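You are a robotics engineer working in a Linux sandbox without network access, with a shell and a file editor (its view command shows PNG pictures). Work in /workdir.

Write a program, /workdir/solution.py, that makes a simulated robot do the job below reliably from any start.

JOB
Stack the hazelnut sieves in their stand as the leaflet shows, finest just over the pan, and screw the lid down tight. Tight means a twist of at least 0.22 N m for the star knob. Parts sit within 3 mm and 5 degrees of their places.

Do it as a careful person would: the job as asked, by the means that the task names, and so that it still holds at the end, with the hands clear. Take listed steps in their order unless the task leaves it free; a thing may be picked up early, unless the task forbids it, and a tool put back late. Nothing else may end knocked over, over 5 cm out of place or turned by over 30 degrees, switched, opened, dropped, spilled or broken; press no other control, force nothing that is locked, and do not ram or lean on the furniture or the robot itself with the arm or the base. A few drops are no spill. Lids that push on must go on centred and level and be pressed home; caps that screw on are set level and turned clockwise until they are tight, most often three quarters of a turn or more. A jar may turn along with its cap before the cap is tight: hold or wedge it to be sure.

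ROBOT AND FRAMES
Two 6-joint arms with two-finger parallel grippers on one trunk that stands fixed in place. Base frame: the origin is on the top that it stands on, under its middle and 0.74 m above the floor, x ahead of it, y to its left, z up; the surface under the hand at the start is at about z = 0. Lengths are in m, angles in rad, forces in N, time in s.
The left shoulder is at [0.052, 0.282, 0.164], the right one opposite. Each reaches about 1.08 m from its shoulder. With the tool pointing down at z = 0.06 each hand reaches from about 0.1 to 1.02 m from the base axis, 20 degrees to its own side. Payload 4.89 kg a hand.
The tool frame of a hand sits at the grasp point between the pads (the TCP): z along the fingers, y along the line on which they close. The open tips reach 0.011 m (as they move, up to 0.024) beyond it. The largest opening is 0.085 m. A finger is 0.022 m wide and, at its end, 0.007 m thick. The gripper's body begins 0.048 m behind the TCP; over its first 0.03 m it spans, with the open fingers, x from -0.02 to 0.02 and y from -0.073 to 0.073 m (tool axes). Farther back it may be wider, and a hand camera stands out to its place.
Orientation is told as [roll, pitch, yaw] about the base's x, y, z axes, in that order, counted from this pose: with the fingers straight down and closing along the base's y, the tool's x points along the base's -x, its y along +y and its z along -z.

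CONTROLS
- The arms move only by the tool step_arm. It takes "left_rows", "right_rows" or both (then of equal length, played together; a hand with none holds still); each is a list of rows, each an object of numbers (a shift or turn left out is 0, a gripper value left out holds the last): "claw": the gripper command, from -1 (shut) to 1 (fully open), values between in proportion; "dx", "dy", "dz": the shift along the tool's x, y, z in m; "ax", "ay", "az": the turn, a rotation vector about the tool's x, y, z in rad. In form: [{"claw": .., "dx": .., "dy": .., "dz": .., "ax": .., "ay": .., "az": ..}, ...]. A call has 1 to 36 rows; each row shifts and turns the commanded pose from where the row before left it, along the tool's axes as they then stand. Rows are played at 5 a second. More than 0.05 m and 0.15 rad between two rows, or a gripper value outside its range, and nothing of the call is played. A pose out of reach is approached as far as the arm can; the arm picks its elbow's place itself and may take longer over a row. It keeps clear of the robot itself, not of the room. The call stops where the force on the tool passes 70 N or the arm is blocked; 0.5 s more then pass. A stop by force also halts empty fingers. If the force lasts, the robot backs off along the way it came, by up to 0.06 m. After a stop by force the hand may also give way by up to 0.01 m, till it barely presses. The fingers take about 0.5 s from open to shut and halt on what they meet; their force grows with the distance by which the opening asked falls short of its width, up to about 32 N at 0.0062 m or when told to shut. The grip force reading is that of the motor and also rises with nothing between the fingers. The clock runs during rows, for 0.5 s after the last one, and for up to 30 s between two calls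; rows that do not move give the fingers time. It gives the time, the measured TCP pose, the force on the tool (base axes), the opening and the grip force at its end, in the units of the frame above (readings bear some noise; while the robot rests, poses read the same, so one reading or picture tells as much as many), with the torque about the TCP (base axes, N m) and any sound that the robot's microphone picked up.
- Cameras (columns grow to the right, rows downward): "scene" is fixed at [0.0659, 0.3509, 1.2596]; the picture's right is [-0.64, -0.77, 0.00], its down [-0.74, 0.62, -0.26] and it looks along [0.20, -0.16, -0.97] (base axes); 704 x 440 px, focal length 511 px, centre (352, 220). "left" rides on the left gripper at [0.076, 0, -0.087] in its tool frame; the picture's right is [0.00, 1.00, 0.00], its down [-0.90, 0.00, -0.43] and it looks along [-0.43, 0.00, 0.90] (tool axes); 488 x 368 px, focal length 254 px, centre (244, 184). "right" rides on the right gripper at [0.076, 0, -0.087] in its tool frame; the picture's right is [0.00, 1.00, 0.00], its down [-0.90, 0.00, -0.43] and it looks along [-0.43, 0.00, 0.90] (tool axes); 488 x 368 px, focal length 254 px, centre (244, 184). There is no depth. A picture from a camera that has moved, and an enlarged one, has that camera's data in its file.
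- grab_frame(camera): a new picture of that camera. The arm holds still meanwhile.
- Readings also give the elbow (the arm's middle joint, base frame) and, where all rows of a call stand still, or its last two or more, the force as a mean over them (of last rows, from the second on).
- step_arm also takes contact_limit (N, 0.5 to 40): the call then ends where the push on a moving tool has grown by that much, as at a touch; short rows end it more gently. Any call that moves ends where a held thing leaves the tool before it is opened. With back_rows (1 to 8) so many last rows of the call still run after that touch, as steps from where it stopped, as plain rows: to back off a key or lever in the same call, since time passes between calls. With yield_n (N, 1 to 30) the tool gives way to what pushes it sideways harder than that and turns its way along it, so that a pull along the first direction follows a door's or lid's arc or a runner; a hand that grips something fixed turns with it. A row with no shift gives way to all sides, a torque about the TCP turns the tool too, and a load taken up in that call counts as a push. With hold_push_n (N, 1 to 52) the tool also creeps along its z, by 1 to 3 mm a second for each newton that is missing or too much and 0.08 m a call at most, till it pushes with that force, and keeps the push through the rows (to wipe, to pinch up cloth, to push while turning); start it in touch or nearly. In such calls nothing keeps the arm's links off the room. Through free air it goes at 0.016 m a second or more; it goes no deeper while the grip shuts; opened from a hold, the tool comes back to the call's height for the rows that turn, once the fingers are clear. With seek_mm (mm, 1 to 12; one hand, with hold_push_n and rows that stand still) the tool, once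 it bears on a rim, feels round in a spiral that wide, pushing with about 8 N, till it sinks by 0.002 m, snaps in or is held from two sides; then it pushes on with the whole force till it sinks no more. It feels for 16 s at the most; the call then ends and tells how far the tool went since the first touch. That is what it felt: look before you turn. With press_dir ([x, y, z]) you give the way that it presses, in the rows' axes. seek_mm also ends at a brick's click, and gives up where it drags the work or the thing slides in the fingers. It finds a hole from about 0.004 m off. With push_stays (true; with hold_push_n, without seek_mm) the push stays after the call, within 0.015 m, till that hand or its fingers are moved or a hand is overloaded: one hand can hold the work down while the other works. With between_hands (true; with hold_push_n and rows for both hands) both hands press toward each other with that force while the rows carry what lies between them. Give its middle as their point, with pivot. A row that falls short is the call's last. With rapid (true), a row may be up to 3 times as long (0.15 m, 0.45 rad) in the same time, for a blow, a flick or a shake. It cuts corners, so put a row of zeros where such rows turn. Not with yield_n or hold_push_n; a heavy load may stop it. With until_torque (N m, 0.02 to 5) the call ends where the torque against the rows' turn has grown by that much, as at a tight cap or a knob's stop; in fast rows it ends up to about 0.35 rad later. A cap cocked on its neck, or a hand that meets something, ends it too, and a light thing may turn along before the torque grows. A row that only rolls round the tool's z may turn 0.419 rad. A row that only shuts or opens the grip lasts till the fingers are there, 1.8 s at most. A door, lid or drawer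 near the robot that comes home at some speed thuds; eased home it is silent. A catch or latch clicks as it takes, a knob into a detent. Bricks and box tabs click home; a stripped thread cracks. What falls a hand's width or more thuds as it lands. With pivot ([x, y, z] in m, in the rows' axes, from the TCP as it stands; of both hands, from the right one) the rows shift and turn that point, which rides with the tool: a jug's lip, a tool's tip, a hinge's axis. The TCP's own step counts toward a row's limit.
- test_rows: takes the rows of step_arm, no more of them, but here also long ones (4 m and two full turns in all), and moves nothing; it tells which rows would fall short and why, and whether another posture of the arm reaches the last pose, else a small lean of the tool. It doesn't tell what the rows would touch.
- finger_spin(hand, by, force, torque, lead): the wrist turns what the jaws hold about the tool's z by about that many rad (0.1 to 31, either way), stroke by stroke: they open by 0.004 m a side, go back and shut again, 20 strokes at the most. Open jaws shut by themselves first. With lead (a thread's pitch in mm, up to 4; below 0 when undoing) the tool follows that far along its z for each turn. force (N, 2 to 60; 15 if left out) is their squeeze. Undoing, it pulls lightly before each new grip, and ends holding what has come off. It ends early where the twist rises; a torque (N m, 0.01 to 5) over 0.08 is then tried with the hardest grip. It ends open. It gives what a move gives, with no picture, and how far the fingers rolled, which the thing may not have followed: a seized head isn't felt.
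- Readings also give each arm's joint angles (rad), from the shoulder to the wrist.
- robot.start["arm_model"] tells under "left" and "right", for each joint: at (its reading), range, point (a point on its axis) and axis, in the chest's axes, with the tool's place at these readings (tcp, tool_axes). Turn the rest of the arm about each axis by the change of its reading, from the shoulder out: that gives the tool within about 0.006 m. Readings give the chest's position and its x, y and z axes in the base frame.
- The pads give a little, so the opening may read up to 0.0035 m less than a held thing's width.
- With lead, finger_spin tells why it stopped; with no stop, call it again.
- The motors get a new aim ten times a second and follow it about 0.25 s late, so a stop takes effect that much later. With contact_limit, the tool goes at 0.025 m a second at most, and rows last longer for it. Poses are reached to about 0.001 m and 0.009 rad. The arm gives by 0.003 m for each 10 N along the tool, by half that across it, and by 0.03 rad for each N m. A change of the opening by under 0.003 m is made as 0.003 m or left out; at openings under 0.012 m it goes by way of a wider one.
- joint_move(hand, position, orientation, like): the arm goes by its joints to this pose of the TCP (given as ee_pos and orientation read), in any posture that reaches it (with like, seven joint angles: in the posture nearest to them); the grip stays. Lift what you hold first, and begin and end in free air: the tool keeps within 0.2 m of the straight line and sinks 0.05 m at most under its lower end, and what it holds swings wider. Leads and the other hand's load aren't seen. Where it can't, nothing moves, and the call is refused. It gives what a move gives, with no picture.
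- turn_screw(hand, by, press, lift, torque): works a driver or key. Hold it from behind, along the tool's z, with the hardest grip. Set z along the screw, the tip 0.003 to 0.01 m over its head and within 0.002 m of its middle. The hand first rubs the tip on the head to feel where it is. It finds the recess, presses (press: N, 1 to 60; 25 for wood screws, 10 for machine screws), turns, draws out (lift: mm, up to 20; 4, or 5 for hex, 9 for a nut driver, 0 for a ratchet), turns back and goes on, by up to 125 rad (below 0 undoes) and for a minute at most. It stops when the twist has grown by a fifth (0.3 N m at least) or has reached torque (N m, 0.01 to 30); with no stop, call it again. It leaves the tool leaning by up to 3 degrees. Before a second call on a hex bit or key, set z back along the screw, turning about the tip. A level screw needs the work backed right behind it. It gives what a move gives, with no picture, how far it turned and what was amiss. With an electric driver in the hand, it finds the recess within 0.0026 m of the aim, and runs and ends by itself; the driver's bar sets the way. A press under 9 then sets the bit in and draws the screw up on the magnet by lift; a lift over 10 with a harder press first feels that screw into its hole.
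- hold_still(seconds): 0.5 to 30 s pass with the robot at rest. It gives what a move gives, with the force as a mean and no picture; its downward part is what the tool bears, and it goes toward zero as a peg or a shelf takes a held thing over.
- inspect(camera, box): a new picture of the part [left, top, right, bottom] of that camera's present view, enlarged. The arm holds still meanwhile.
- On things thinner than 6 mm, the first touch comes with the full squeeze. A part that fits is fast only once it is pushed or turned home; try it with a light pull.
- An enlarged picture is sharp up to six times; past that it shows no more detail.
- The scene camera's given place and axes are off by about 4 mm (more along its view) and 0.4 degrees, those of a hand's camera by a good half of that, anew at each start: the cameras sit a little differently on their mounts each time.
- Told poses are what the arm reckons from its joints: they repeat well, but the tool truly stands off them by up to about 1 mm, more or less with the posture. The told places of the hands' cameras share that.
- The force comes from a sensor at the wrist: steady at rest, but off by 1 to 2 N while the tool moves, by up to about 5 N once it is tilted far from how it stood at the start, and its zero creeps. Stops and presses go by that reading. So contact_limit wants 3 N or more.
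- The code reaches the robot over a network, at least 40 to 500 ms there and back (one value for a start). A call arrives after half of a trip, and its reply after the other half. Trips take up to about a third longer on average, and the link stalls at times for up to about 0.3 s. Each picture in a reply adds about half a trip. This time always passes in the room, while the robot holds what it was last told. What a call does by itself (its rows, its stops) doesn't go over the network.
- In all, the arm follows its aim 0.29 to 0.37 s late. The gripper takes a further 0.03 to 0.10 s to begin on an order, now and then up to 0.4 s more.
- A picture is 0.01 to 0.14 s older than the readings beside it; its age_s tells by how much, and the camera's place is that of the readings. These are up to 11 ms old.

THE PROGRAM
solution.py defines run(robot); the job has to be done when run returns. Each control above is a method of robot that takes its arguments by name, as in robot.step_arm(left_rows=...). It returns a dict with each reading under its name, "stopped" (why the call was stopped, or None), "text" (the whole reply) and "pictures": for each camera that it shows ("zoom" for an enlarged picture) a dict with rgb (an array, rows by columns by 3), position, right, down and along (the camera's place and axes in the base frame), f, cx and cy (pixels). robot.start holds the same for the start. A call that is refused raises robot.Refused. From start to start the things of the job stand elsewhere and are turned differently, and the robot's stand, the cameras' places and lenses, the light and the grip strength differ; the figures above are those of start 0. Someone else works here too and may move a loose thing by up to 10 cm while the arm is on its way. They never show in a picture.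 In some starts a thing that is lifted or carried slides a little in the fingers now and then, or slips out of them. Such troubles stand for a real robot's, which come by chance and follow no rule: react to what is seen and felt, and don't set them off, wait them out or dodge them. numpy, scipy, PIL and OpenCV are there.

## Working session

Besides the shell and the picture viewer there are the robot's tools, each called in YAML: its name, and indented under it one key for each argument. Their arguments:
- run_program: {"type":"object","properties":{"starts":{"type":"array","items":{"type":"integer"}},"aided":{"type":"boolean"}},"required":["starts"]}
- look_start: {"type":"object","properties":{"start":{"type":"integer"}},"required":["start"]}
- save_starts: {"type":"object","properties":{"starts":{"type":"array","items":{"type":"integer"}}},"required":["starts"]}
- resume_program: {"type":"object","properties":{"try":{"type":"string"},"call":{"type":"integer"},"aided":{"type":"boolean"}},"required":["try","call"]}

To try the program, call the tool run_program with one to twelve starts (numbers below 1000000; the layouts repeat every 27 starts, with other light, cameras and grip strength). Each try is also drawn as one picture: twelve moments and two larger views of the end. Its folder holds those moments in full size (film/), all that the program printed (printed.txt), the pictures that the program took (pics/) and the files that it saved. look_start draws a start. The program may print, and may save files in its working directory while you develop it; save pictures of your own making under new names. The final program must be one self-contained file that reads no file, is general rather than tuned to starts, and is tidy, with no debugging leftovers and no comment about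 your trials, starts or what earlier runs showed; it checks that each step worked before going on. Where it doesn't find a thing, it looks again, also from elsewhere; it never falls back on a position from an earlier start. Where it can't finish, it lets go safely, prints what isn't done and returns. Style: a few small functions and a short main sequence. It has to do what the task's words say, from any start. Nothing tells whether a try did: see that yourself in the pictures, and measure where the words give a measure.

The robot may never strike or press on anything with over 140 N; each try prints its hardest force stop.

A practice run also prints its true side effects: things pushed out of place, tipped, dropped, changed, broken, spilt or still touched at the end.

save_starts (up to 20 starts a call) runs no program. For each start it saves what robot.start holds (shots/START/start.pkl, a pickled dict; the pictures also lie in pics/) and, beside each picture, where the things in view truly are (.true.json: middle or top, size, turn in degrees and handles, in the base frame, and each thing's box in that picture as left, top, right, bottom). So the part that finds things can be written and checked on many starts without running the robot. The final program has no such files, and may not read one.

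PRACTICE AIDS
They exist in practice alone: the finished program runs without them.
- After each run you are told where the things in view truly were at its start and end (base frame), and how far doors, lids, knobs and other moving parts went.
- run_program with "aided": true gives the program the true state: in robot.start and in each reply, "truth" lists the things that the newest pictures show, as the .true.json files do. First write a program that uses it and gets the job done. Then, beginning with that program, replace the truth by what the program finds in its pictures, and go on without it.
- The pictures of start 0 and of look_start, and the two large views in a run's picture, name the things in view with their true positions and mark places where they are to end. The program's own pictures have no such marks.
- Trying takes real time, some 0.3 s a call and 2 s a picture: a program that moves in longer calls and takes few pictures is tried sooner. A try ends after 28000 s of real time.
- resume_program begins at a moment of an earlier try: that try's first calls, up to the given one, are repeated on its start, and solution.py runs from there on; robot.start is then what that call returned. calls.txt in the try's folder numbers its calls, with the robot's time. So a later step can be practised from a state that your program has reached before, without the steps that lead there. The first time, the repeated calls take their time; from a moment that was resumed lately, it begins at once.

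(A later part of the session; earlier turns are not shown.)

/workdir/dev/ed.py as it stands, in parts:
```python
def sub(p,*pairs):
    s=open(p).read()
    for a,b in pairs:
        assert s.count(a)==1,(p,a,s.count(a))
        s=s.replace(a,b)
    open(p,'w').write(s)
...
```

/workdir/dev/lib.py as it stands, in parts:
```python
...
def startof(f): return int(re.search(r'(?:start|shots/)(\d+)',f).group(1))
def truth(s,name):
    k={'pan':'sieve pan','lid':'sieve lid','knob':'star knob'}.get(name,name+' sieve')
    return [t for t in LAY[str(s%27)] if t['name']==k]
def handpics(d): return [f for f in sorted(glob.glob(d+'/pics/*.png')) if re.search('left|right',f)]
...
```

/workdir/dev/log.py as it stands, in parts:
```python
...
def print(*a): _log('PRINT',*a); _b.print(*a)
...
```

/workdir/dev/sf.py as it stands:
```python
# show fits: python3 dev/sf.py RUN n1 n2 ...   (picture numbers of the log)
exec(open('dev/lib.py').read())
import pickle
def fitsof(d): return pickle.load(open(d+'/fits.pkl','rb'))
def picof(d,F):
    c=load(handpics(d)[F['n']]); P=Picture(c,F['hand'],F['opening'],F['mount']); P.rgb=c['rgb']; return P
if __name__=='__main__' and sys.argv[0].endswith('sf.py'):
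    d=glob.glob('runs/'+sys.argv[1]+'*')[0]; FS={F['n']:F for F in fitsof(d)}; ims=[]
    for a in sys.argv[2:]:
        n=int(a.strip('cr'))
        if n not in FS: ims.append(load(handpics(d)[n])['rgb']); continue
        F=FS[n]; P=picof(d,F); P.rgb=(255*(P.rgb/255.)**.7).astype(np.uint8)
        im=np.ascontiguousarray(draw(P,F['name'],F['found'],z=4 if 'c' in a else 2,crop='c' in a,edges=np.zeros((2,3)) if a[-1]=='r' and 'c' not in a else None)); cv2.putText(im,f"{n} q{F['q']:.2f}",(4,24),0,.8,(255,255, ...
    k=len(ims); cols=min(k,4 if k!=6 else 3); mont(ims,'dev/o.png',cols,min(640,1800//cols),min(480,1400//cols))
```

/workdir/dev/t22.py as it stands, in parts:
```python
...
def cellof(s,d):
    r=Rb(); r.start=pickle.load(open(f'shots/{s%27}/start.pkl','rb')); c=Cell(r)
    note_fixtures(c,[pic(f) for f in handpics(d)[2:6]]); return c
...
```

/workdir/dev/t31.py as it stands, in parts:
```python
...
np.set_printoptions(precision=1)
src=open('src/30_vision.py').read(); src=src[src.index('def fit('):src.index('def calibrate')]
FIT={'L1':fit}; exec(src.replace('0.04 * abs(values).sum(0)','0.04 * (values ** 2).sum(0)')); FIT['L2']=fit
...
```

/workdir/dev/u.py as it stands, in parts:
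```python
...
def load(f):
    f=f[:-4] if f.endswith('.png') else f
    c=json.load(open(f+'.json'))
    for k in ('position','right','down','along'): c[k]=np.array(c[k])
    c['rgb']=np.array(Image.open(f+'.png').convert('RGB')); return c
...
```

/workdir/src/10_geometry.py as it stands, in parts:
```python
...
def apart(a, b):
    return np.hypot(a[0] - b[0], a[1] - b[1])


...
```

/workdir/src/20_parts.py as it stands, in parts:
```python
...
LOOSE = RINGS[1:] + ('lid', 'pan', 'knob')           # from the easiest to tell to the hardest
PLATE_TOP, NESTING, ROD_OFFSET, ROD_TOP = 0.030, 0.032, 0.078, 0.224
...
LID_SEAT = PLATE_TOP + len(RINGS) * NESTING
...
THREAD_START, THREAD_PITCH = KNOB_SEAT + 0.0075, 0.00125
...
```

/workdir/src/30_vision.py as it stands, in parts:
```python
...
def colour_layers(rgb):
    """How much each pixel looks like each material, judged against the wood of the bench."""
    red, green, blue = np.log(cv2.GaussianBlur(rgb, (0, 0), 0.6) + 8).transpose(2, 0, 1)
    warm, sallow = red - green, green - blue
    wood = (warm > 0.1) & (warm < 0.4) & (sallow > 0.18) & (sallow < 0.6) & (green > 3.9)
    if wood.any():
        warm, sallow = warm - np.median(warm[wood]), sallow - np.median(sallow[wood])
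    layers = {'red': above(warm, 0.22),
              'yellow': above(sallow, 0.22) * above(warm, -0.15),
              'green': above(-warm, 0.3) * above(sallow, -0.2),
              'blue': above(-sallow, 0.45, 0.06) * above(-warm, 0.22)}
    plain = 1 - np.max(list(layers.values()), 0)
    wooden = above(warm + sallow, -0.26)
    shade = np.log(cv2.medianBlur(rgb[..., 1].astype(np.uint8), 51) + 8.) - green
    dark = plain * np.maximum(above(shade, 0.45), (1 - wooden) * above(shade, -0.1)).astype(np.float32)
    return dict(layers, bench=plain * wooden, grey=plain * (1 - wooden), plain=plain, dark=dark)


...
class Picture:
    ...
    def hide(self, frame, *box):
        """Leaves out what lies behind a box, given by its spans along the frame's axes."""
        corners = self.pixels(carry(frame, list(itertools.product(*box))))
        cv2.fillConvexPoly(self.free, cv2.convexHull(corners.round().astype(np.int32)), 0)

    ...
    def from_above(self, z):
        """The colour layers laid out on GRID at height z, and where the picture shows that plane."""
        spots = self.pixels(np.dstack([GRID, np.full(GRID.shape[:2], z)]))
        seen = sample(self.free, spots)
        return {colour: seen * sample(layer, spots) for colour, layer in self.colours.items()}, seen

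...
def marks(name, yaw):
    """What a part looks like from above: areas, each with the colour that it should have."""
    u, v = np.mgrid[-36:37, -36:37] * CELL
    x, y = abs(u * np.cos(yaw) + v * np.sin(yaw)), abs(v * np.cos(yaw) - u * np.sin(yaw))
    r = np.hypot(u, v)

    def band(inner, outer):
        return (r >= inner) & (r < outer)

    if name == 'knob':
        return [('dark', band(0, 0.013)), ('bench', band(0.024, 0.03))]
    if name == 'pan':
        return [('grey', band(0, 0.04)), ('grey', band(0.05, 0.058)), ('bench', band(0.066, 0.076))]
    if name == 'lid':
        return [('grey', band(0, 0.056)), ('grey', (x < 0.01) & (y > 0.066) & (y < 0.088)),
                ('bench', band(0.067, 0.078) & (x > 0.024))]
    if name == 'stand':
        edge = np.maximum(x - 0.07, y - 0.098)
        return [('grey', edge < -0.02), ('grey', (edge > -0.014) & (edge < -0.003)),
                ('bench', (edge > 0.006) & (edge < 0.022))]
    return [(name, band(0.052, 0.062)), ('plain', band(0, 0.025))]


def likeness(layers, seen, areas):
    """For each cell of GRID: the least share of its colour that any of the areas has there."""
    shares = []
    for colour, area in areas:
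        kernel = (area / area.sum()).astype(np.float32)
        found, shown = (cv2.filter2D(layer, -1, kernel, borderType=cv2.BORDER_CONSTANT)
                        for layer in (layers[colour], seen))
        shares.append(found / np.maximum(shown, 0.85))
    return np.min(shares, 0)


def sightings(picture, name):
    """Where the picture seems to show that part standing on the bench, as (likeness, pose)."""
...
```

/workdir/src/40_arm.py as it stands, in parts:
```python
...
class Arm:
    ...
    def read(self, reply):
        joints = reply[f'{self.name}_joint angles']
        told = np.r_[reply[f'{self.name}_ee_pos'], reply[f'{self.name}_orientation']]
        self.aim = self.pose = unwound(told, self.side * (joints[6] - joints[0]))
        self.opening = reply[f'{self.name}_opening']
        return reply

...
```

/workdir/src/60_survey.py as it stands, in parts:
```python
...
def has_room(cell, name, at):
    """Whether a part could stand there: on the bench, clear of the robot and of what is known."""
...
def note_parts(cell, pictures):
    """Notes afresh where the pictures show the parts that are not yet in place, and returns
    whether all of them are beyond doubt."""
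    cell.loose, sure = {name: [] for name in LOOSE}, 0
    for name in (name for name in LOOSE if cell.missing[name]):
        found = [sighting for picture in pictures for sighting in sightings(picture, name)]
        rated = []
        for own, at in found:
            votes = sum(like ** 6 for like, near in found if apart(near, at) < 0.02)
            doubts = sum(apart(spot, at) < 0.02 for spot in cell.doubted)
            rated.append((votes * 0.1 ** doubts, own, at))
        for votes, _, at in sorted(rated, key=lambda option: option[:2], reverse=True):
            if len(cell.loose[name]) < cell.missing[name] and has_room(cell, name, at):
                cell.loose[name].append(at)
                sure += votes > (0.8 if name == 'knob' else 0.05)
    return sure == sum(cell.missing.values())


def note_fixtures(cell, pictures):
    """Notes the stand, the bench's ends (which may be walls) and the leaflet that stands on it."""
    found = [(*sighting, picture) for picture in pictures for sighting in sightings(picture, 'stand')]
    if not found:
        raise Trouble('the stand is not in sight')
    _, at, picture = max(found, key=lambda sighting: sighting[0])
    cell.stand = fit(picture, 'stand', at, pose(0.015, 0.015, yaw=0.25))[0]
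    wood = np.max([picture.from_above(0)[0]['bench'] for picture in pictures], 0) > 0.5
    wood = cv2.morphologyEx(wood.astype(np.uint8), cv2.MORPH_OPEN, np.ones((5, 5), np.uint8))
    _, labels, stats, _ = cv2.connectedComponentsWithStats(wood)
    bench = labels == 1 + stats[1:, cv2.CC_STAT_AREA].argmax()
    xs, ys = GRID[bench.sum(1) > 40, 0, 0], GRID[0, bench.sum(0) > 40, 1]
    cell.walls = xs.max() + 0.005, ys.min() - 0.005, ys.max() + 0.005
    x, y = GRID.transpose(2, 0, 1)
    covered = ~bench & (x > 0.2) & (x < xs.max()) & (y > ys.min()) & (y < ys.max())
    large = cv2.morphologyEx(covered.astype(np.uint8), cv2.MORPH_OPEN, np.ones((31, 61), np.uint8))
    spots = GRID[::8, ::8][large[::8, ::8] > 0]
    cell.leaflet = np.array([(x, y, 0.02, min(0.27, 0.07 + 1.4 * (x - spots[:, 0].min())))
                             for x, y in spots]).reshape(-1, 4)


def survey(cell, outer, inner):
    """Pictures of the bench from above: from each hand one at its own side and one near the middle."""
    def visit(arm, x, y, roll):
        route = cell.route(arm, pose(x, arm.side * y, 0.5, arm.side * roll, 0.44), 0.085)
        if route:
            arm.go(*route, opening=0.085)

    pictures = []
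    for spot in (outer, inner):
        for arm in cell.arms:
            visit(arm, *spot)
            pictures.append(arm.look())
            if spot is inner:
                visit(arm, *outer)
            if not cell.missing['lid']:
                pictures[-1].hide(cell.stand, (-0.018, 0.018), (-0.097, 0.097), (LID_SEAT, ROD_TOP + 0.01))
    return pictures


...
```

```bash
cd /workdir; cat dev/ed.py; python3 - <<'E'
import sys; sys.path.insert(0,'dev')
from ed import sub
sub('src/30_vision.py',"""    return dict(layers, bench=plain * wooden, grey=plain * (1 - wooden), plain=plain, dark=dark)""",
"""    return dict(layers, bench=plain * wooden, lit=plain * wooden * (1 - dark), grey=plain * (1 - wooden),
                plain=plain, dark=dark)""")
sub('src/30_vision.py',"""('bench', band(0.024, 0.03))]""","""('lit', band(0.024, 0.03))]""")
sub('src/60_survey.py',"""picture.from_above(0)[0]['bench']""","""picture.from_above(0)[0]['lit']""")
E
cat > dev/t42.py <<'E'
exec(open('dev/t22.py').read())
from multiprocessing import Pool
cv2.setNumThreads(1)
def one(d):
    s=startof(d); fs=handpics(d)[2:6]; c=cellof(s,d); ps=[pic(f) for f in fs]; ok=note_parts(c,ps); n='knob'
    found=[x for P in ps for x in sightings(P,n)]; vote=lambda at:sum(l**6 for l,a in found if apart(a,at)<.02)
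    tr=[t['centre'] for t in truth(s,n)]
    err=max([min([apart(k,t) for k in c.loose[n]]+[9]) for t in tr]+[0])
    false=max([(vote(a),a[:2].round(2).tolist()) for l,a in found if min([apart(a,k) for k in tr])>.04 and has_room(c,n,a)]+[(0,0)])
    return '%-14s L%2d walls %.3f %.3f %.3f leaf %3d %s err %3.0f true %s false %.2f %s'%(d[5:],s%27,c.walls[0]-c.stand[0],c.walls[1]-c.stand[1],c.walls[2]-c.stand[1],len(c.leaflet),ok,err*1000,np.round([vote(k) for k in tr],2),*false)
ds=sorted(glob.glob('runs/01[89]_*')+glob.glob('runs/02[0137]_*')+glob.glob('runs/036_*'))
with Pool(2) as p:
    for l in p.imap(one,ds): print(l,flush=True)
E
time python3 dev/t42.py
```

```text
def sub(p,*pairs):
    s=open(p).read()
    for a,b in pairs:
        assert s.count(a)==1,(p,a,s.count(a))
        s=s.replace(a,b)
    open(p,'w').write(s)
def cut(p,a,b,new):
    s=open(p).read(); i=s.index(a); j=s.index(b,i) if b else len(s)
    open(p,'w').write(s[:i]+new+s[j:])
018_start27    L 0 walls 0.458 -0.653 0.725 leaf 108 True err   3 true [2.   1.99] false 0.35 [0.52, 0.76]
018_start28    L 1 walls 0.458 -0.656 0.726 leaf  98 True err   2 true [2.   2.92] false 0.29 [0.27, 0.65]
018_start29    L 2 walls 0.454 -0.664 0.714 leaf  88 True err  14 true [2.98 1.  ] false 0.46 [0.25, 0.64]
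018_start30    L 3 walls 0.457 -0.648 0.722 leaf 100 True err   4 true [2. 1.] false 0.37 [0.09, -0.34]
018_start31    L 4 walls 0.460 -0.661 0.681 leaf 135 True err   3 true [3.45 3.07] false 0.41 [0.36, 0.84]
018_start32    L 5 walls 0.456 -0.656 0.718 leaf 107 True err   1 true [3.91 2.96] false 0.40 [0.63, 0.77]
018_start33    L 6 walls 0.465 -0.662 0.724 leaf 112 True err   5 true [1.95 2.08] false 0.49 [0.26, 0.7]
018_start34    L 7 walls 0.454 -0.657 0.725 leaf 107 True err   2 true [3.38 3.  ] false 0.35 [0.26, 0.63]
018_start35    L 8 walls 0.452 -0.654 0.720 leaf 111 True err   6 true [2.87 1.98] false 0.68 [0.26, 0.65]
018_start36    L 9 walls 0.451 -0.651 0.723 leaf 103 True err   2 true [2.19 1.94] false 0.31 [0.26, 0.7]
018_start37    L10 walls 0.457 -0.655 0.719 leaf  96 True err   5 true [3.   1.98] false 0.21 [0.5, 0.74]
018_start38    L11 walls 0.459 -0.657 0.725 leaf  98 True err   2 true [1.97 1.98] false 0.24 [0.54, 0.65]
019_start39    L12 walls 0.457 -0.656 0.726 leaf 143 True err   4 true [0.93 4.  ] false 0.44 [0.48, 0.15]
019_start40    L13 walls 0.460 -0.661 0.717 leaf 118 True err   7 true [3.51 3.91] false 0.35 [0.4, -0.08]
019_start41    L14 walls 0.457 -0.660 0.726 leaf 106 True err   7 true [3.91 3.  ] false 0.42 [0.24, 0.7]
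019_start43    L16 walls 0.456 -0.656 0.722 leaf 109 False err  16 true [0.51 2.65] false 0.48 [0.24, 0.6]
019_start49    L22 walls 0.458 -0.661 0.677 leaf 115 True err   7 true [3.9] false 0.46 [0.47, 0.83]
019_start53    L26 walls 0.457 -0.656 0.682 leaf 139 True err   1 true [3.87 2.96] false 0.19 [0.21, -0.17]
020_start42    L15 walls 0.459 -0.652 0.722 leaf 138 True err   4 true [3.29 3.94] false 0.27 [0.27, 0.69]
021_start44    L17 walls 0.449 -0.653 0.721 leaf 126 True err   5 true [2.91 3.97] false 0.47 [0.26, 0.62]
021_start45    L18 walls 0.453 -0.653 0.717 leaf 124 True err   4 true [2.98 2.98] false 0.39 [0.24, 0.69]
021_start46    L19 walls 0.456 -0.650 0.724 leaf 133 True err   3 true [3.24 2.92] false 0.27 [0.26, 0.62]
021_start47    L20 walls 0.455 -0.656 0.722 leaf 134 True err   6 true [3.   3.36] false 0.24 [0.27, 0.75]
021_start48    L21 walls 0.453 -0.654 0.724 leaf 129 True err   3 true [3.   3.95] false 0.37 [0.52, 0.33]
023_start56    L 2 walls 0.459 -0.662 0.724 leaf 112 True err   7 true [3.96 2.16] false 0.37 [0.4, -0.13]
023_start57    L 3 walls 0.456 -0.654 0.720 leaf  96 True err   4 true [3.   1.99] false 0.46 [0.28, 0.54]
023_start58    L 4 walls 0.462 -0.657 0.681 leaf 131 True err   4 true [3.86 2.15] false 0.37 [0.47, 0.83]
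023_start60    L 6 walls 0.454 -0.658 0.728 leaf 145 True err   3 true [2.97 3.06] false 0.28 [0.26, 0.71]
023_start63    L 9 walls 0.454 -0.650 0.724 leaf 147 True err   6 true [3.12 3.  ] false 0.29 [0.26, 0.7]
023_start67    L13 walls 0.455 -0.658 0.720 leaf 120 True err   3 true [3.19 4.  ] false 0.24 [0.2, -0.06]
027_start83    L 2 walls 0.454 -0.655 0.723 leaf 112 True err   4 true [3.81 2.11] false 0.36 [0.24, 0.65]
027_start84    L 3 walls 0.456 -0.648 0.722 leaf  96 True err   8 true [2.99 1.98] false 0.26 [0.23, 0.55]
027_start85    L 4 walls 0.458 -0.658 0.676 leaf 131 True err   4 true [3.53 2.93] false 0.44 [0.55, 0.83]
027_start87    L 6 walls 0.450 -0.653 0.721 leaf 145 True err   4 true [2.93 2.94] false 0.41 [0.27, 0.7]
027_start90    L 9 walls 0.451 -0.649 0.725 leaf 147 True err   6 true [3.15 2.85] false 0.31 [0.25, -0.19]
027_start93    L12 walls 0.454 -0.657 0.725 leaf 143 True err   8 true [0.91 4.09] false 0.39 [0.48, 0.17]
036_start110   L 2 walls 0.455 -0.657 0.997 leaf 116 True err   4 true [3.98 2.12] false 1.00 [0.54, 0.63]
036_start111   L 3 walls 0.456 -0.651 0.723 leaf  97 True err   6 true [3.   1.98] false 0.85 [0.28, 0.55]
036_start112   L 4 walls 0.455 -0.659 0.667 leaf 131 True err   4 true [3.28 2.05] false 0.40 [0.47, 0.82]
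036_start115   L 7 walls 0.457 -0.655 0.731 leaf 133 True err   2 true [2.49 3.  ] false 0.94 [0.27, 0.64]
036_start120   L12 walls 0.457 -0.658 0.724 leaf 143 True err 413 true [0.98 3.  ] false 1.00 [0.34, 0.73]
036_start124   L16 walls 0.457 -0.659 0.727 leaf 100 True err  68 true [0.44 1.93] false 0.74 [0.22, 0.59]
036_start128   L20 walls 0.461 -0.659 0.723 leaf 135 True err   4 true [2.99 2.99] false 0.98 [0.56, 0.73]
036_start130   L22 walls 0.463 -0.656 0.674 leaf 110 True err   2 true [3.88] false 0.43 [0.3, 0.32]
036_start134   L26 walls 0.458 -0.656 0.674 leaf 127 True err   4 true [3.63 2.89] false 0.56 [0.5, 0.83]
036_start67    L13 walls 0.454 -0.654 0.720 leaf 119 True err   3 true [2.59 2.95] false 0.94 [0.48, 0.7]
036_start87    L 6 walls 0.450 -0.655 0.723 leaf 140 True err   4 true [2.94 2.93] false 1.00 [0.53, 0.69]
036_start90    L 9 walls 0.451 -0.648 0.726 leaf 149 True err   6 true [2.89 2.88] false 0.99 [0.54, 0.67]Traceback (most recent call last):
  File "<stdin>", line 3, in <module>
  File "/workdir/dev/ed.py", line 3, in sub
    for a,b in pairs:
        ^^^
ValueError: too many values to unpack (expected 2)

real	2m6.885s
user	4m8.677s
sys	0m2.210s
```

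```bash
cd /workdir; python3 - <<'E'
import sys; sys.path.insert(0,'dev')
from ed import sub
sub('src/30_vision.py',("""    return dict(layers, bench=plain * wooden, grey=plain * (1 - wooden), plain=plain, dark=dark)""",
"""    return dict(layers, bench=plain * wooden, lit=plain * wooden * (1 - dark), grey=plain * (1 - wooden),
                plain=plain, dark=dark)"""),("""('bench', band(0.024, 0.03))]""","""('lit', band(0.024, 0.03))]"""))
sub('src/60_survey.py',("""picture.from_above(0)[0]['bench']""","""picture.from_above(0)[0]['lit']"""))
E
time python3 dev/t42.py
```

```text
018_start27    L 0 walls 0.454 -0.653 0.689 leaf 110 True err   3 true [2.   1.99] false 0.13 [0.02, 0.55]
018_start28    L 1 walls 0.454 -0.652 0.726 leaf  98 True err   2 true [1.94 2.85] false 0.13 [0.03, 0.55]
018_start29    L 2 walls 0.450 -0.664 0.714 leaf  88 True err   9 true [1.96 1.  ] false 0.23 [0.27, -0.13]
018_start30    L 3 walls 0.453 -0.648 0.722 leaf 100 True err   4 true [1.99 1.  ] false 0.24 [0.09, -0.33]
018_start31    L 4 walls 0.456 -0.661 0.673 leaf 130 True err   3 true [2.98 2.99] false 0.11 [0.03, 0.55]
018_start32    L 5 walls 0.456 -0.652 0.674 leaf 108 True err   1 true [3.87 2.8 ] false 0.11 [0.03, 0.55]
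018_start33    L 6 walls 0.461 -0.658 0.720 leaf 112 True err   5 true [1.95 2.08] false 0.18 [0.44, -0.09]
018_start34    L 7 walls 0.454 -0.657 0.721 leaf 107 True err   2 true [3.3  2.84] false 0.14 [0.03, 0.54]
018_start35    L 8 walls 0.452 -0.654 0.720 leaf 111 True err   6 true [2.75 1.98] false 0.12 [0.03, 0.54]
018_start36    L 9 walls 0.451 -0.651 0.695 leaf 112 True err   2 true [2.18 1.94] false 0.17 [0.46, 0.7]
018_start37    L10 walls 0.453 -0.655 0.683 leaf  96 True err   5 true [2.73 1.98] false 0.17 [0.26, 0.18]
018_start38    L11 walls 0.455 -0.653 0.701 leaf  98 True err   2 true [1.96 1.98] false 0.14 [0.02, 0.55]
019_start39    L12 walls 0.453 -0.652 0.690 leaf 137 True err   4 true [0.93 3.86] false 0.27 [0.02, 0.5]
019_start40    L13 walls 0.456 -0.661 0.689 leaf 115 True err   7 true [3.34 3.86] false 0.25 [0.41, -0.08]
019_start41    L14 walls 0.453 -0.660 0.698 leaf 103 True err   7 true [3.9 3. ] false 0.10 [0.02, -0.56]
019_start43    L16 walls 0.452 -0.656 0.722 leaf 109 False err  14 true [0.42 2.56] false 0.20 [0.52, 0.6]
019_start49    L22 walls 0.458 -0.657 0.657 leaf 115 True err   7 true [3.9] false 0.12 [0.09, 0.34]
019_start53    L26 walls 0.453 -0.656 0.678 leaf 131 True err   1 true [3.87 2.96] false 0.10 [-0.05, 0.3]
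020_start42    L15 walls 0.455 -0.652 0.694 leaf 132 True err   4 true [3.25 3.93] false 0.12 [0.03, 0.54]
021_start44    L17 walls 0.445 -0.653 0.701 leaf 119 True err   6 true [2.91 3.97] false 0.14 [0.02, 0.54]
021_start45    L18 walls 0.453 -0.653 0.689 leaf 121 True err   4 true [2.98 2.89] false 0.12 [0.03, -0.55]
021_start46    L19 walls 0.452 -0.646 0.704 leaf 126 True err   4 true [3.22 2.92] false 0.19 [0.32, 0.08]
021_start47    L20 walls 0.451 -0.656 0.686 leaf 128 True err   4 true [3.   3.36] false 0.12 [-0.05, 0.3]
021_start48    L21 walls 0.453 -0.654 0.688 leaf 123 True err   1 true [3.   3.94] false 0.35 [0.52, 0.33]
023_start56    L 2 walls 0.455 -0.662 0.700 leaf 107 True err   3 true [3.92 2.16] false 0.19 [0.4, -0.13]
023_start57    L 3 walls 0.452 -0.654 0.716 leaf  96 True err   4 true [3.   1.99] false 0.12 [0.03, -0.55]
023_start58    L 4 walls 0.458 -0.657 0.673 leaf 131 True err   4 true [3.47 2.  ] false 0.25 [0.45, 0.06]
023_start60    L 6 walls 0.454 -0.658 0.696 leaf 139 True err   3 true [2.97 3.01] false 0.11 [0.02, 0.55]
023_start63    L 9 walls 0.454 -0.650 0.696 leaf 141 True err   5 true [3.11 2.99] false 0.25 [0.3, 0.13]
023_start67    L13 walls 0.451 -0.658 0.688 leaf 115 True err   3 true [3.11 3.93] false 0.16 [-0.05, 0.3]
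027_start83    L 2 walls 0.450 -0.655 0.723 leaf 114 True err   4 true [3.81 2.11] false 0.13 [0.03, 0.54]
027_start84    L 3 walls 0.456 -0.648 0.722 leaf  96 True err   8 true [2.99 1.98] false 0.18 [0.09, -0.34]
027_start85    L 4 walls 0.454 -0.654 0.672 leaf 131 True err   4 true [3.09 2.91] false 0.11 [0.03, 0.55]
027_start87    L 6 walls 0.450 -0.653 0.693 leaf 139 True err   4 true [2.92 2.94] false 0.13 [0.03, 0.55]
027_start90    L 9 walls 0.451 -0.649 0.693 leaf 141 True err   6 true [3.11 2.85] false 0.11 [-0.05, -0.29]
027_start93    L12 walls 0.450 -0.657 0.689 leaf 137 True err   5 true [0.91 3.77] false 0.26 [0.48, 0.16]
036_start110   L 2 walls 0.451 -0.657 0.673 leaf 102 True err   6 true [3.94 2.12] false 0.11 [0.02, 0.53]
036_start111   L 3 walls 0.452 -0.651 0.723 leaf  97 True err   6 true [3.   1.98] false 0.22 [0.54, 0.55]
036_start112   L 4 walls 0.451 -0.659 0.651 leaf 131 True err   4 true [3.14 2.05] false 0.21 [0.45, 0.06]
036_start115   L 7 walls 0.453 -0.655 0.699 leaf 126 True err   2 true [2.47 3.  ] false 0.15 [0.02, 0.55]
036_start120   L12 walls 0.453 -0.654 0.656 leaf 133 True err   1 true [0.98 2.96] false 0.13 [0.03, 0.55]
036_start124   L16 walls 0.453 -0.659 0.723 leaf  88 False err  14 true [0.28 1.93] false 0.20 [0.53, 0.59]
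036_start128   L20 walls 0.457 -0.655 0.655 leaf 125 True err   4 true [2.98 2.99] false 0.27 [0.45, -0.03]
036_start130   L22 walls 0.459 -0.656 0.654 leaf 110 True err   2 true [3.84] false 0.31 [0.06, -0.03]
036_start134   L26 walls 0.458 -0.652 0.658 leaf 135 True err   4 true [3.63 2.89] false 0.10 [0.02, 0.56]
036_start67    L13 walls 0.450 -0.654 0.652 leaf 109 True err   3 true [2.56 2.95] false 0.13 [0.03, -0.55]
036_start87    L 6 walls 0.450 -0.655 0.651 leaf 128 True err   4 true [2.94 2.93] false 0.13 [0.03, 0.55]
036_start90    L 9 walls 0.451 -0.648 0.658 leaf 136 True err   6 true [2.89 2.88] false 0.48 [0.48, 0.15]
real	2m18.959s
user	4m28.663s
sys	0m2.321s
```

```bash
cd /workdir; python3 - <<'E'
import sys; sys.path.insert(0,'dev')
from ed import sub
sub('src/30_vision.py',("""        shares.append(found / np.maximum(shown, 0.85))""",
"""        shares.append(found / np.maximum(shown, 0.6 if colour == 'lit' else 0.85))"""))
sub('src/60_survey.py',("""            if not cell.missing['lid']:
                pictures[-1].hide(cell.stand, (-0.018, 0.018), (-0.097, 0.097), (LID_SEAT, ROD_TOP + 0.01))
""",""),
("""    cell.loose, sure = {name: [] for name in LOOSE}, 0
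""","""    for picture in pictures:
        picture.hide(cell.stand, (-0.073, 0.073), (-0.102, 0.102), (0, PLATE_TOP))
        if not cell.missing['lid']:
            picture.hide(cell.stand, (-0.018, 0.018), (-0.097, 0.097), (LID_SEAT, ROD_TOP + 0.01))
    cell.loose, sure = {name: [] for name in LOOSE}, 0
"""))
E
cat > dev/t42.py <<'E'
exec(open('dev/t22.py').read())
from multiprocessing import Pool
cv2.setNumThreads(1)
def one(d):
    s=startof(d); fs=handpics(d)[2:6]; c=cellof(s,d); ps=[pic(f) for f in fs]; ok=note_parts(c,ps); line=[]
    for n in LOOSE:
        found=[x for P in ps for x in sightings(P,n)]; vote=lambda at:sum(l**6 for l,a in found if apart(a,at)<.02)
        tr=[t['centre'] for t in truth(s,n)]
        err=max([min([apart(k,t) for k in c.loose[n]]+[9]) for t in tr]+[0])
        false=max([(vote(a),a[:2].round(2).tolist()) for l,a in found if min([apart(a,k) for k in c.loose[n]]+[9])>.04 and has_room(c,n,a)]+[(0,0)])
        line.append('%s %2.0f %.2f/%.2f'%(n[:2],err*1000,min([vote(k) for k in c.loose[n]]+[9]),false[0]))
    return '%-12s L%2d %.3f %d %s %s'%(d[5:],s%27,c.walls[2]-c.stand[1],ok,' |'.join(line),false[1])
ds=sorted(sum([glob.glob('runs/'+p+'*') for p in sys.argv[1:]],[]))
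with Pool(2) as p:
    for l in p.imap(one,ds): print(l,flush=True)
E
time python3 dev/t42.py 018 019 020 021 036
```

```text
018_start27  L 0 0.689 1 re  4 1.09/0.00 |ye  7 0.93/0.00 |gr  6 0.92/0.00 |bl  3 0.14/0.00 |li  1 1.93/0.00 |pa  2 0.98/0.00 |kn  3 1.99/0.13 [0.02, 0.55]
018_start28  L 1 0.726 1 re  5 1.80/0.00 |ye  6 0.52/0.00 |gr  3 0.99/0.00 |bl  5 0.06/0.00 |li  5 1.51/0.00 |pa  2 1.86/0.00 |kn  2 1.94/0.13 [0.03, 0.55]
018_start29  L 2 0.714 1 re 14 1.37/0.00 |ye  9 0.54/0.00 |gr 16 0.67/0.00 |bl  4 0.30/0.00 |li  3 2.26/0.00 |pa  3 1.88/0.10 |kn  9 1.00/0.57 [-0.05, 0.3]
018_start30  L 3 0.722 1 re  6 1.03/0.00 |ye  7 0.07/0.00 |gr  3 0.42/0.00 |bl  7 0.55/0.00 |li  5 1.00/0.00 |pa  1 1.00/0.00 |kn  4 1.00/0.24 [0.09, -0.33]
018_start31  L 4 0.673 1 re  2 0.68/0.00 |ye 14 0.60/0.00 |gr  5 0.71/0.00 |bl  5 0.92/0.00 |li  0 2.63/0.00 |pa  1 3.11/0.00 |kn  3 3.04/0.16 [0.63, 0.83]
018_start32  L 5 0.674 1 re  2 0.91/0.00 |ye 11 0.79/0.00 |gr  7 0.64/0.00 |bl  5 0.57/0.00 |li  3 1.63/0.00 |pa  3 1.99/0.00 |kn  1 2.92/0.27 [-0.06, 0.3]
018_start33  L 6 0.720 1 re  7 1.20/0.00 |ye  7 0.99/0.00 |gr  5 0.63/0.00 |bl  4 0.33/0.00 |li  3 1.42/0.00 |pa  1 1.95/0.00 |kn  5 1.95/0.15 [0.36, 0.7]
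018_start34  L 7 0.721 1 re  2 1.18/0.00 |ye  9 0.20/0.00 |gr  3 0.47/0.00 |bl  4 0.35/0.00 |li 19 1.51/0.00 |pa  5 1.96/0.00 |kn  2 2.84/0.14 [0.03, 0.54]
018_start35  L 8 0.720 1 re  6 1.63/0.00 |ye 10 0.28/0.00 |gr  3 0.58/0.00 |bl  2 0.31/0.00 |li  5 3.04/0.00 |pa  2 0.98/0.00 |kn  6 1.98/0.12 [0.03, 0.54]
018_start36  L 9 0.695 1 re  4 1.02/0.00 |ye  8 0.15/0.00 |gr  1 0.95/0.00 |bl  4 0.41/0.00 |li  1 1.67/0.00 |pa  7 1.00/0.00 |kn  2 1.94/0.17 [0.46, 0.7]
018_start37  L10 0.683 1 re  7 0.82/0.00 |ye  1 0.24/0.00 |gr  3 0.84/0.00 |bl  4 0.64/0.00 |li  4 0.47/0.00 |pa  3 1.95/0.00 |kn  5 1.98/0.22 [-0.06, 0.31]
018_start38  L11 0.701 1 re  4 1.54/0.00 |ye 10 0.45/0.00 |gr  3 0.50/0.00 |bl  3 0.57/0.00 |li  2 3.29/0.00 |pa  1 1.00/0.00 |kn  2 1.96/0.14 [0.02, 0.55]
019_start39  L12 0.690 1 re  9 1.14/0.00 |ye  8 0.64/0.00 |gr  3 0.50/0.00 |bl  3 0.22/0.00 |li 10 0.74/0.00 |pa  4 2.99/0.00 |kn  4 0.93/0.32 [0.02, 0.5]
019_start40  L13 0.689 1 re  6 0.89/0.00 |ye  8 0.48/0.00 |gr  7 0.82/0.00 |bl 11 0.49/0.00 |li  4 0.95/0.00 |pa  4 1.16/0.00 |kn  7 3.59/0.36 [-0.06, -0.29]
019_start41  L14 0.698 1 re  2 1.00/0.00 |ye 10 0.85/0.00 |gr  1 0.86/0.00 |bl  3 0.72/0.00 |li  4 1.56/0.00 |pa  7 1.00/0.00 |kn  7 3.00/0.10 [0.02, -0.56]
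019_start43  L16 0.722 1 re  3 0.96/0.00 |ye 14 0.80/0.00 |gr  5 0.50/0.00 |bl 11 0.41/0.00 |li  8 3.09/0.00 |pa  5 2.97/0.00 |kn  7 1.73/0.30 [-0.04, -0.35]
019_start49  L22 0.657 1 re  7 0.76/0.00 |ye  8 0.29/0.00 |gr  9 0.65/0.00 |bl 11 0.32/0.00 |li  3 0.71/0.00 |pa  4 0.98/0.00 |kn  7 3.87/0.21 [0.62, 0.27]
019_start53  L26 0.678 1 re  4 0.72/0.00 |ye  6 0.19/0.00 |gr  3 0.92/0.00 |bl  5 0.70/0.00 |li  1 0.72/0.00 |pa  4 1.98/0.00 |kn  1 2.96/0.18 [-0.06, 0.3]
020_start42  L15 0.694 1 re  4 0.47/0.00 |ye 16 0.51/0.00 |gr  1 0.88/0.00 |bl  7 0.60/0.00 |li  4 0.47/0.00 |pa  1 1.32/0.00 |kn  4 3.25/0.12 [0.03, 0.54]
021_start44  L17 0.701 1 re  4 0.61/0.00 |ye 10 0.69/0.00 |gr  3 0.77/0.00 |bl  7 0.30/0.00 |li  5 0.91/0.00 |pa  6 1.00/0.00 |kn  6 2.91/0.14 [0.02, 0.54]
021_start45  L18 0.689 1 re  1 0.66/0.00 |ye 16 0.50/0.00 |gr  6 0.73/0.00 |bl  8 0.38/0.00 |li  7 1.41/0.00 |pa  1 3.44/0.00 |kn  4 2.89/0.17 [-0.05, 0.29]
021_start46  L19 0.704 1 re  1 1.00/0.00 |ye  7 0.32/0.00 |gr  3 0.48/0.00 |bl  4 0.17/0.00 |li  3 0.22/0.00 |pa  2 1.00/0.00 |kn  4 2.92/0.14 [0.03, 0.54]
021_start47  L20 0.686 1 re  4 1.13/0.00 |ye 13 0.43/0.00 |gr  6 0.76/0.00 |bl  6 0.18/0.00 |li  9 0.71/0.00 |pa  2 0.99/0.00 |kn  4 3.00/0.18 [-0.05, 0.3]
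021_start48  L21 0.688 1 re  6 1.12/0.00 |ye  9 0.45/0.00 |gr  5 0.81/0.00 |bl  6 0.60/0.00 |li 12 0.19/0.06 |pa  2 1.00/0.00 |kn  1 3.00/0.14 [0.03, 0.54]
036_start110 L 2 0.673 1 re  1 0.44/0.00 |ye 12 1.02/0.00 |gr  4 1.32/0.00 |bl  7 0.37/0.00 |li  5 1.47/0.00 |pa  4 2.75/0.00 |kn  6 2.21/0.12 [-0.0, 0.49]
036_start111 L 3 0.723 1 re  9 0.70/0.00 |ye  7 0.19/0.00 |gr  5 0.61/0.00 |bl  4 0.53/0.00 |li  4 0.40/0.06 |pa  1 1.84/0.00 |kn  6 1.98/0.25 [0.54, 0.55]
036_start112 L 4 0.651 1 re  6 1.00/0.00 |ye  9 0.39/0.00 |gr  6 0.61/0.00 |bl  5 0.32/0.00 |li  0 2.68/0.00 |pa  1 2.98/0.00 |kn  4 2.05/0.18 [0.56, -0.13]
036_start115 L 7 0.699 1 re  5 0.81/0.00 |ye  9 0.45/0.00 |gr  6 0.75/0.00 |bl  4 0.47/0.00 |li  2 0.87/0.00 |pa  5 2.09/0.00 |kn  2 3.00/0.15 [0.02, 0.55]
036_start120 L12 0.656 1 re  1 0.71/0.00 |ye 10 0.57/0.00 |gr  4 0.59/0.00 |bl  4 0.18/0.00 |li  4 0.73/0.00 |pa  3 2.72/0.00 |kn  1 0.98/0.13 [0.03, 0.55]
036_start124 L16 0.723 1 re  6 0.91/0.00 |ye 14 0.81/0.00 |gr  8 0.60/0.00 |bl 13 0.16/0.00 |li  6 2.10/0.00 |pa  5 2.95/0.00 |kn 11 1.23/0.36 [-0.05, -0.35]
036_start128 L20 0.655 1 re 10 0.96/0.00 |ye  8 0.44/0.00 |gr  4 0.54/0.00 |bl  8 0.07/0.00 |li  1 0.67/0.00 |pa  2 1.00/0.00 |kn  4 2.98/0.11 [0.03, 0.55]
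036_start130 L22 0.654 1 re  1 0.83/0.00 |ye  8 0.31/0.00 |gr  0 0.69/0.00 |bl  8 0.27/0.00 |li  3 0.83/0.00 |pa  4 0.99/0.00 |kn  2 3.84/0.31 [0.06, -0.03]
036_start134 L26 0.658 1 re  2 0.65/0.00 |ye 10 0.27/0.00 |gr  3 0.98/0.00 |bl  1 0.38/0.00 |li  6 0.64/0.00 |pa  1 1.99/0.00 |kn  4 2.89/0.10 [0.02, 0.56]
036_start67  L13 0.652 1 re  8 1.01/0.00 |ye  8 0.52/0.00 |gr  7 0.88/0.00 |bl  4 0.22/0.00 |li  0 0.97/0.00 |pa  2 1.21/0.00 |kn  3 2.92/0.17 [-0.05, 0.3]
036_start87  L 6 0.651 1 re  5 0.59/0.00 |ye  7 0.61/0.00 |gr  8 0.55/0.00 |bl  0 0.32/0.00 |li  4 0.80/0.00 |pa  1 2.17/0.00 |kn  4 2.93/0.13 [0.03, 0.55]
036_start90  L 9 0.658 1 re  6 0.65/0.00 |ye 16 0.29/0.00 |gr  1 0.33/0.00 |bl  2 0.19/0.00 |li  6 0.90/0.00 |pa  2 1.05/0.00 |kn  6 2.88/0.48 [0.48, 0.15]
real	2m27.838s
user	4m47.926s
sys	0m1.876s
```

```bash
cd /workdir; cat > dev/t43.py <<'E'
exec(open('dev/t22.py').read())
for s,k in ((120,(.543,-.321)),(124,(.297,-.2))):
    d=f'runs/036_start{s}'; c=cellof(s,d); c.missing=dict.fromkeys(LOOSE,0); c.missing['knob']=1; c.stack_top=THREAD_START
    fs=[f for f in handpics(d)[6:] if load(f)['position'][2]>.5][:16]
    for i in range(0,len(fs),4):
        ps=[pic(f) for f in fs[i:i+4]]; c.loose={n:[] for n in LOOSE}; ok=note_parts(c,ps)
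        found=[x for P in ps for x in sightings(P,'knob')]; vote=lambda at:sum(l**6 for l,a in found if apart(a,at)<.02)
        got=c.loose['knob']; c.loose['knob']=[]
        false=max([(vote(a),a[:2].round(2).tolist()) for l,a in found if apart(a,k)>.04 and has_room(c,'knob',a)]+[(0,0)])
        print(s,fs[i][-14:],ok,got[0][:2],'true %.2f'%vote(k),'false %.2f'%false[0],false[1])
E
python3 dev/t43.py; grep -h "identified knob" runs/03[0-6]*/log.txt runs/029*/log.txt runs/028*/log.txt | awk '$(NF-2)>0.3' | head -40; grep -n "in_place<check_knobs" runs/036*/log.txt | cut -c1-170
```

```text
120 s/260_left.png True [ 0.544 -0.322] true 0.98 false 0.15 [0.46, 0.07]
120 s/285_left.png True [ 0.544 -0.322] true 1.10 false 0.13 [0.03, 0.55]
120 s/310_left.png True [ 0.544 -0.322] true 1.08 false 0.13 [0.46, 0.07]
120 s/340_left.png True [ 0.544 -0.322] true 0.99 false 0.15 [0.46, 0.07]
124 s/258_left.png False [ 0.42  -0.126] true 0.19 false 0.33 [0.42, -0.13]
124 s/275_left.png False [ 0.3   -0.202] true 0.66 false 0.34 [0.09, -0.33]
124 s/305_left.png False [ 0.42  -0.126] true 0.19 false 0.38 [0.42, -0.13]
124 s/321_left.png False [ 0.304 -0.202] true 0.67 false 0.25 [0.07, -0.01]
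 332.2 identified knob [ 0.4808  0.7384  0.0073  0.8298 -0.4024  3.4857] tilt 0.90 16.1 s
 478.3 identified knob [ 0.5078  0.7406  0.005   0.5684 -0.0567  3.3599] tilt 0.57 14.8 s
 529.0 identified knob [ 0.5018  0.7405  0.0051  0.5736 -0.0594  3.3606] tilt 0.58 13.9 s
 585.6 identified knob [ 0.444   0.7302  0.0074  0.9199 -0.0003  3.1403] tilt 0.92 15.3 s
 644.8 identified knob [ 0.5116  0.7121  0.0034  0.52   -0.3805  3.817 ] tilt 0.63 13.4 s
 372.0 identified knob [ 0.5521  0.5762  0.0064  0.7122 -0.3621  3.5046] tilt 0.78 17.3 s
 445.9 identified knob [ 0.5488  0.5759  0.0063  0.6217 -0.511   3.7972] tilt 0.78 16.7 s
 572.4 identified knob [ 0.4741  0.5933  0.0068  0.8268 -0.189   3.2649] tilt 0.84 15.7 s
 626.2 identified knob [0.2275 0.5992 0.0072 0.73   0.1501 2.9115] tilt 0.74 4.6 s
 674.8 identified knob [ 0.393   0.5894  0.0074  0.8483 -0.4089  3.4907] tilt 0.92 14.0 s
 741.2 identified knob [ 0.3363  0.5895  0.0074  0.919  -0.0001  3.145 ] tilt 0.92 15.7 s
 437.1 identified knob [ 0.4744 -0.361   0.0164  1.5467 -0.4909  5.7673] tilt 1.55 14.6 s
 549.8 identified knob [ 0.4648 -0.3848  0.0143  1.4964 -0.0258  2.7092] tilt 1.50 14.1 s
 630.7 identified knob [ 0.4855 -0.2899  0.0148  1.5549 -0.0246  4.1936] tilt 1.55 14.1 s
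 697.4 identified knob [ 0.357  -0.3867  0.02    3.1416  0.      0.4309] tilt 3.14 0.3 s
 725.7 identified knob [ 0.4652 -0.2791  0.0153  1.5966 -0.043   1.0869] tilt 1.60 13.5 s
 392.1 identified knob [0.3368 0.5334 0.0153 1.5966 0.0665 1.0538] tilt 1.60 13.9 s
 506.5 identified knob [ 0.4476  0.4373  0.0167  1.586  -0.5303  0.5442] tilt 1.58 14.8 s
 605.1 identified knob [ 0.4711  0.5418  0.0166  1.5695 -0.5843  5.792 ] tilt 1.57 14.7 s
 671.8 identified knob [0.4635 0.5245 0.02   3.1416 0.     0.0173] tilt 3.14 13.3 s
 713.3 identified knob [ 0.46    0.5205  0.0164  1.5549 -0.4983  2.6532] tilt 1.56 13.8 s
 441.1 identified knob [ 0.477  -0.3515  0.0061  0.7443 -0.0031  2.9899] tilt 0.74 13.9 s
 367.2 identified knob [ 0.3398 -0.2296  0.0063  0.6818 -0.3886  2.0082] tilt 0.77 12.9 s
runs/036_start110/log.txt:136: 789.2   fit#75 in_place<check_knobs knob q 0.88 [ 0.3302  0.0471  0.206   0.     -0.0004  0.1515] d [ -0.2  -0.    0.    0.   -0.4 157.7] o
runs/036_start110/log.txt:138: 792.1   fit#76 in_place<check_knobs knob q 0.73 [ 0.3303 -0.109   0.206  -0.0016 -0.      0.2132] d [  0.9  -0.1  -0.   -1.6  -0.  219.4] o
runs/036_start111/log.txt:217: 941.1   fit#111 in_place<check_knobs knob q 0.88 [ 0.3804 -0.0525  0.206  -0.0004 -0.0004  0.2635] d [  0.    0.5   0.   -0.4  -0.4 266.4] 
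runs/036_start111/log.txt:219: 943.6   fit#112 in_place<check_knobs knob q 0.79 [ 0.3808 -0.209   0.206  -0.0012 -0.0003 -0.3165] d [   0.9   -0.    -0.    -1.2   -0.3 -3
runs/036_start112/log.txt:136: 749.0   fit#75 in_place<check_knobs knob q 0.83 [ 0.3786  0.248   0.206  -0.0001  0.0004 -0.0055] d [ 0.1 -0.2  0.  -0.1  0.4 -5. ] op 0.05
runs/036_start112/log.txt:138: 751.5   fit#76 in_place<check_knobs knob q 0.87 [ 0.3785  0.0924  0.206  -0.002  -0.0001  0.2199] d [  0.    0.1   0.   -2.   -0.1 220.5] o
runs/036_start115/log.txt:146: 896.3   fit#81 in_place<check_knobs knob q 0.94 [ 0.3796  0.0483  0.2061 -0.005   0.0007 -0.2523] d [   0.2    0.1    0.1   -5.     0.7 -25
runs/036_start115/log.txt:148: 900.2   fit#82 in_place<check_knobs knob q 0.84 [ 0.3797 -0.108   0.206  -0.0348  0.0001  0.1261] d [  0.4  -0.2   0.  -34.8   0.1 127.1] o
runs/036_start128/log.txt:160: 917.5   fit#85 in_place<check_knobs knob q 0.80 [ 0.38    0.1467  0.206   0.0008 -0.0007  0.2122] d [  0.6  -0.7   0.    0.8  -0.7 208.1] o
runs/036_start128/log.txt:162: 921.7   fit#86 in_place<check_knobs knob q 0.82 [ 0.3799 -0.0088  0.206  -0.0013 -0.0002  0.4643] d [ -0.1  -0.3   0.   -1.3  -0.2 460.2] o
runs/036_start130/log.txt:175: 824.9   fit#89 in_place<check_knobs knob q 0.70 [ 0.3794  0.2472  0.2064 -0.      0.0001  0.4106] d [  0.1  -1.1   0.4  -0.    0.1 406.1] o
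runs/036_start130/log.txt:177: 827.5   fit#90 in_place<check_knobs knob q 0.76 [ 0.3801  0.0915  0.2064  0.0009  0.0009 -0.1619] d [   0.1   -0.9    0.4    0.9    0.9 -16
runs/036_start134/log.txt:136: 848.4   fit#75 in_place<check_knobs knob q 0.80 [0.3796 0.2471 0.2061 0.0011 0.     0.4826] d [  0.1  -0.    0.1   1.1   0.  484.3] op 0.05
runs/036_start134/log.txt:138: 852.2   fit#76 in_place<check_knobs knob q 0.83 [0.3792 0.0916 0.2063 0.0008 0.0005 0.2622] d [  0.1   0.5   0.3   0.8   0.5 263.9] op 0.05
runs/036_start67/log.txt:141: 801.1   fit#77 in_place<check_knobs knob q 0.68 [0.3294 0.0972 0.207  0.0001 0.0009 0.101 ] d [ 0.5 -0.2  1.   0.1  0.9 94.4] op 0.0556
runs/036_start67/log.txt:143: 804.2   fit#78 in_place<check_knobs knob q 0.89 [ 0.3293 -0.0587  0.2067 -0.0001  0.0002  0.3006] d [ -0.6  -0.2   0.7  -0.1   0.2 294. ] op
runs/036_start87/log.txt:168: 930.6   fit#95 in_place<check_knobs knob q 0.63 [ 0.3786  0.0984  0.2061 -0.0005  0.0002 -0.1513] d [   0.4   -0.2    0.1   -0.5    0.2 -153
runs/036_start87/log.txt:169: 930.6   fit#95 in_place<check_knobs knob q 0.62 [ 0.3786  0.0983  0.206  -0.0023  0.0019 -0.1555] d [   0.4   -0.3    0.    -2.3    1.9 -158
runs/036_start90/log.txt:157: 957.3   fit#85 in_place<check_knobs knob q 0.73 [0.3788 0.0991 0.206  0.     0.0003 0.1094] d [  0.1   0.1  -0.    0.    0.3 107.6] op 0.054
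runs/036_start90/log.txt:159: 961.0   fit#86 in_place<check_knobs knob q 0.83 [ 0.3792 -0.0569  0.206  -0.0001 -0.0001  0.1302] d [  0.3   0.1   0.   -0.1  -0.1 128.5] op
```

```bash
cd /workdir; for n in pan red yellow green blue lid knob; do echo -n "$n: "; grep -h "in_place<bring $n" runs/036*/log.txt | awk '{print $6}' | sort -n | tr '\n' ' '; echo; done; grep -h "PRINT Trouble\|LOST" runs/036_start{110,111,112,115,128,130,134,67,87,90}/log.txt | cut -c1-150; cat dev/t32.py
```

```text
pan: 0.84 0.85 0.85 0.85 0.87 0.87 0.88 0.88 0.89 0.89 0.90 0.91 
red: 0.88 0.89 0.89 0.89 0.90 0.91 0.91 0.91 0.92 0.92 0.92 0.95 
yellow: 0.86 0.88 0.89 0.89 0.90 0.90 0.91 0.91 0.92 0.92 0.94 0.95 
green: 0.85 0.87 0.88 0.89 0.90 0.90 0.90 0.90 0.91 0.91 0.92 0.94 
blue: 0.90 0.90 0.91 0.92 0.92 0.93 0.93 0.93 0.94 0.94 0.96 0.97 
lid: 0.76 0.78 0.78 0.78 0.79 0.79 0.80 0.80 0.81 0.81 0.81 0.83 
knob: 0.67 0.70 0.72 0.73 0.74 0.77 0.79 0.79 0.80 0.81 0.82 0.82 0.83 0.84 0.85 0.86 0.87 0.89 0.89 0.89 0.91 0.91 
  86.0 PRINT Trouble with the pan: it is not where it was.
 380.5 PRINT Trouble with the knob: it does not go down on its seat.
 185.4 PRINT Trouble with the yellow: it is not where it was.
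  98.2    LOST pan right [ 0.4199 -0.2676  0.1062] -> [ 0.3783 -0.1389  0.3007] 16 it has slipped out of the fingers
  98.2 PRINT Trouble with the pan: it has slipped out of the fingers.
 221.8    LOST yellow left [0.4606 0.4172 0.1063] -> [0.3885 0.2025 0.2998] 18 it has slipped out of the fingers
 221.8 PRINT Trouble with the yellow: it has slipped out of the fingers.
 102.5    LOST pan right [ 0.4629 -0.2084  0.1054] -> [ 0.4204 -0.1339  0.3001] 14 it has slipped out of the fingers
 102.5 PRINT Trouble with the pan: it has slipped out of the fingers.
import re,glob,sys,numpy as np
num=lambda s:np.array([float(x) for x in re.findall(r'-?\d+\.?\d*(?:e-?\d+)?',s)])
Z=dict(pan=.03,red=.062,yellow=.094,green=.126,blue=.158,lid=.19,knob=.2135); out={}
for d in [g for a in sys.argv[1:] for g in sorted(glob.glob('runs/'+a+'*'))]:
    L=open(d+'/log.txt').read().split('\n')
    for i,l in enumerate(L):
        m=re.search(r'(check_hold<put|in_place<\w+) (\w+) q (\S+) \[(.*?)\]',l)
        if not m: continue
        if m[1][0]=='c' and not ('hold_push' in L[i-1] or 'contact_limit' in L[i-1]): continue
        v=num(m[4]); n=m[2]; z=Z[n] if 'knobs' not in m[1] else .206; h=v[2]-z+(.017 if n=='knob' else .06)*np.hypot(v[3],v[4])
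        kind=('ring' if n not in('lid','knob') else n)+' '+(m[1] if m[1][0]=='i' else 'released' if 'in_place' in L[i+1] else 'kept')
        out.setdefault(kind,[]).append(round(h*1000,1))
for k,v in sorted(out.items()): print(k,len(v),[float(x) for x in sorted(v)])
```

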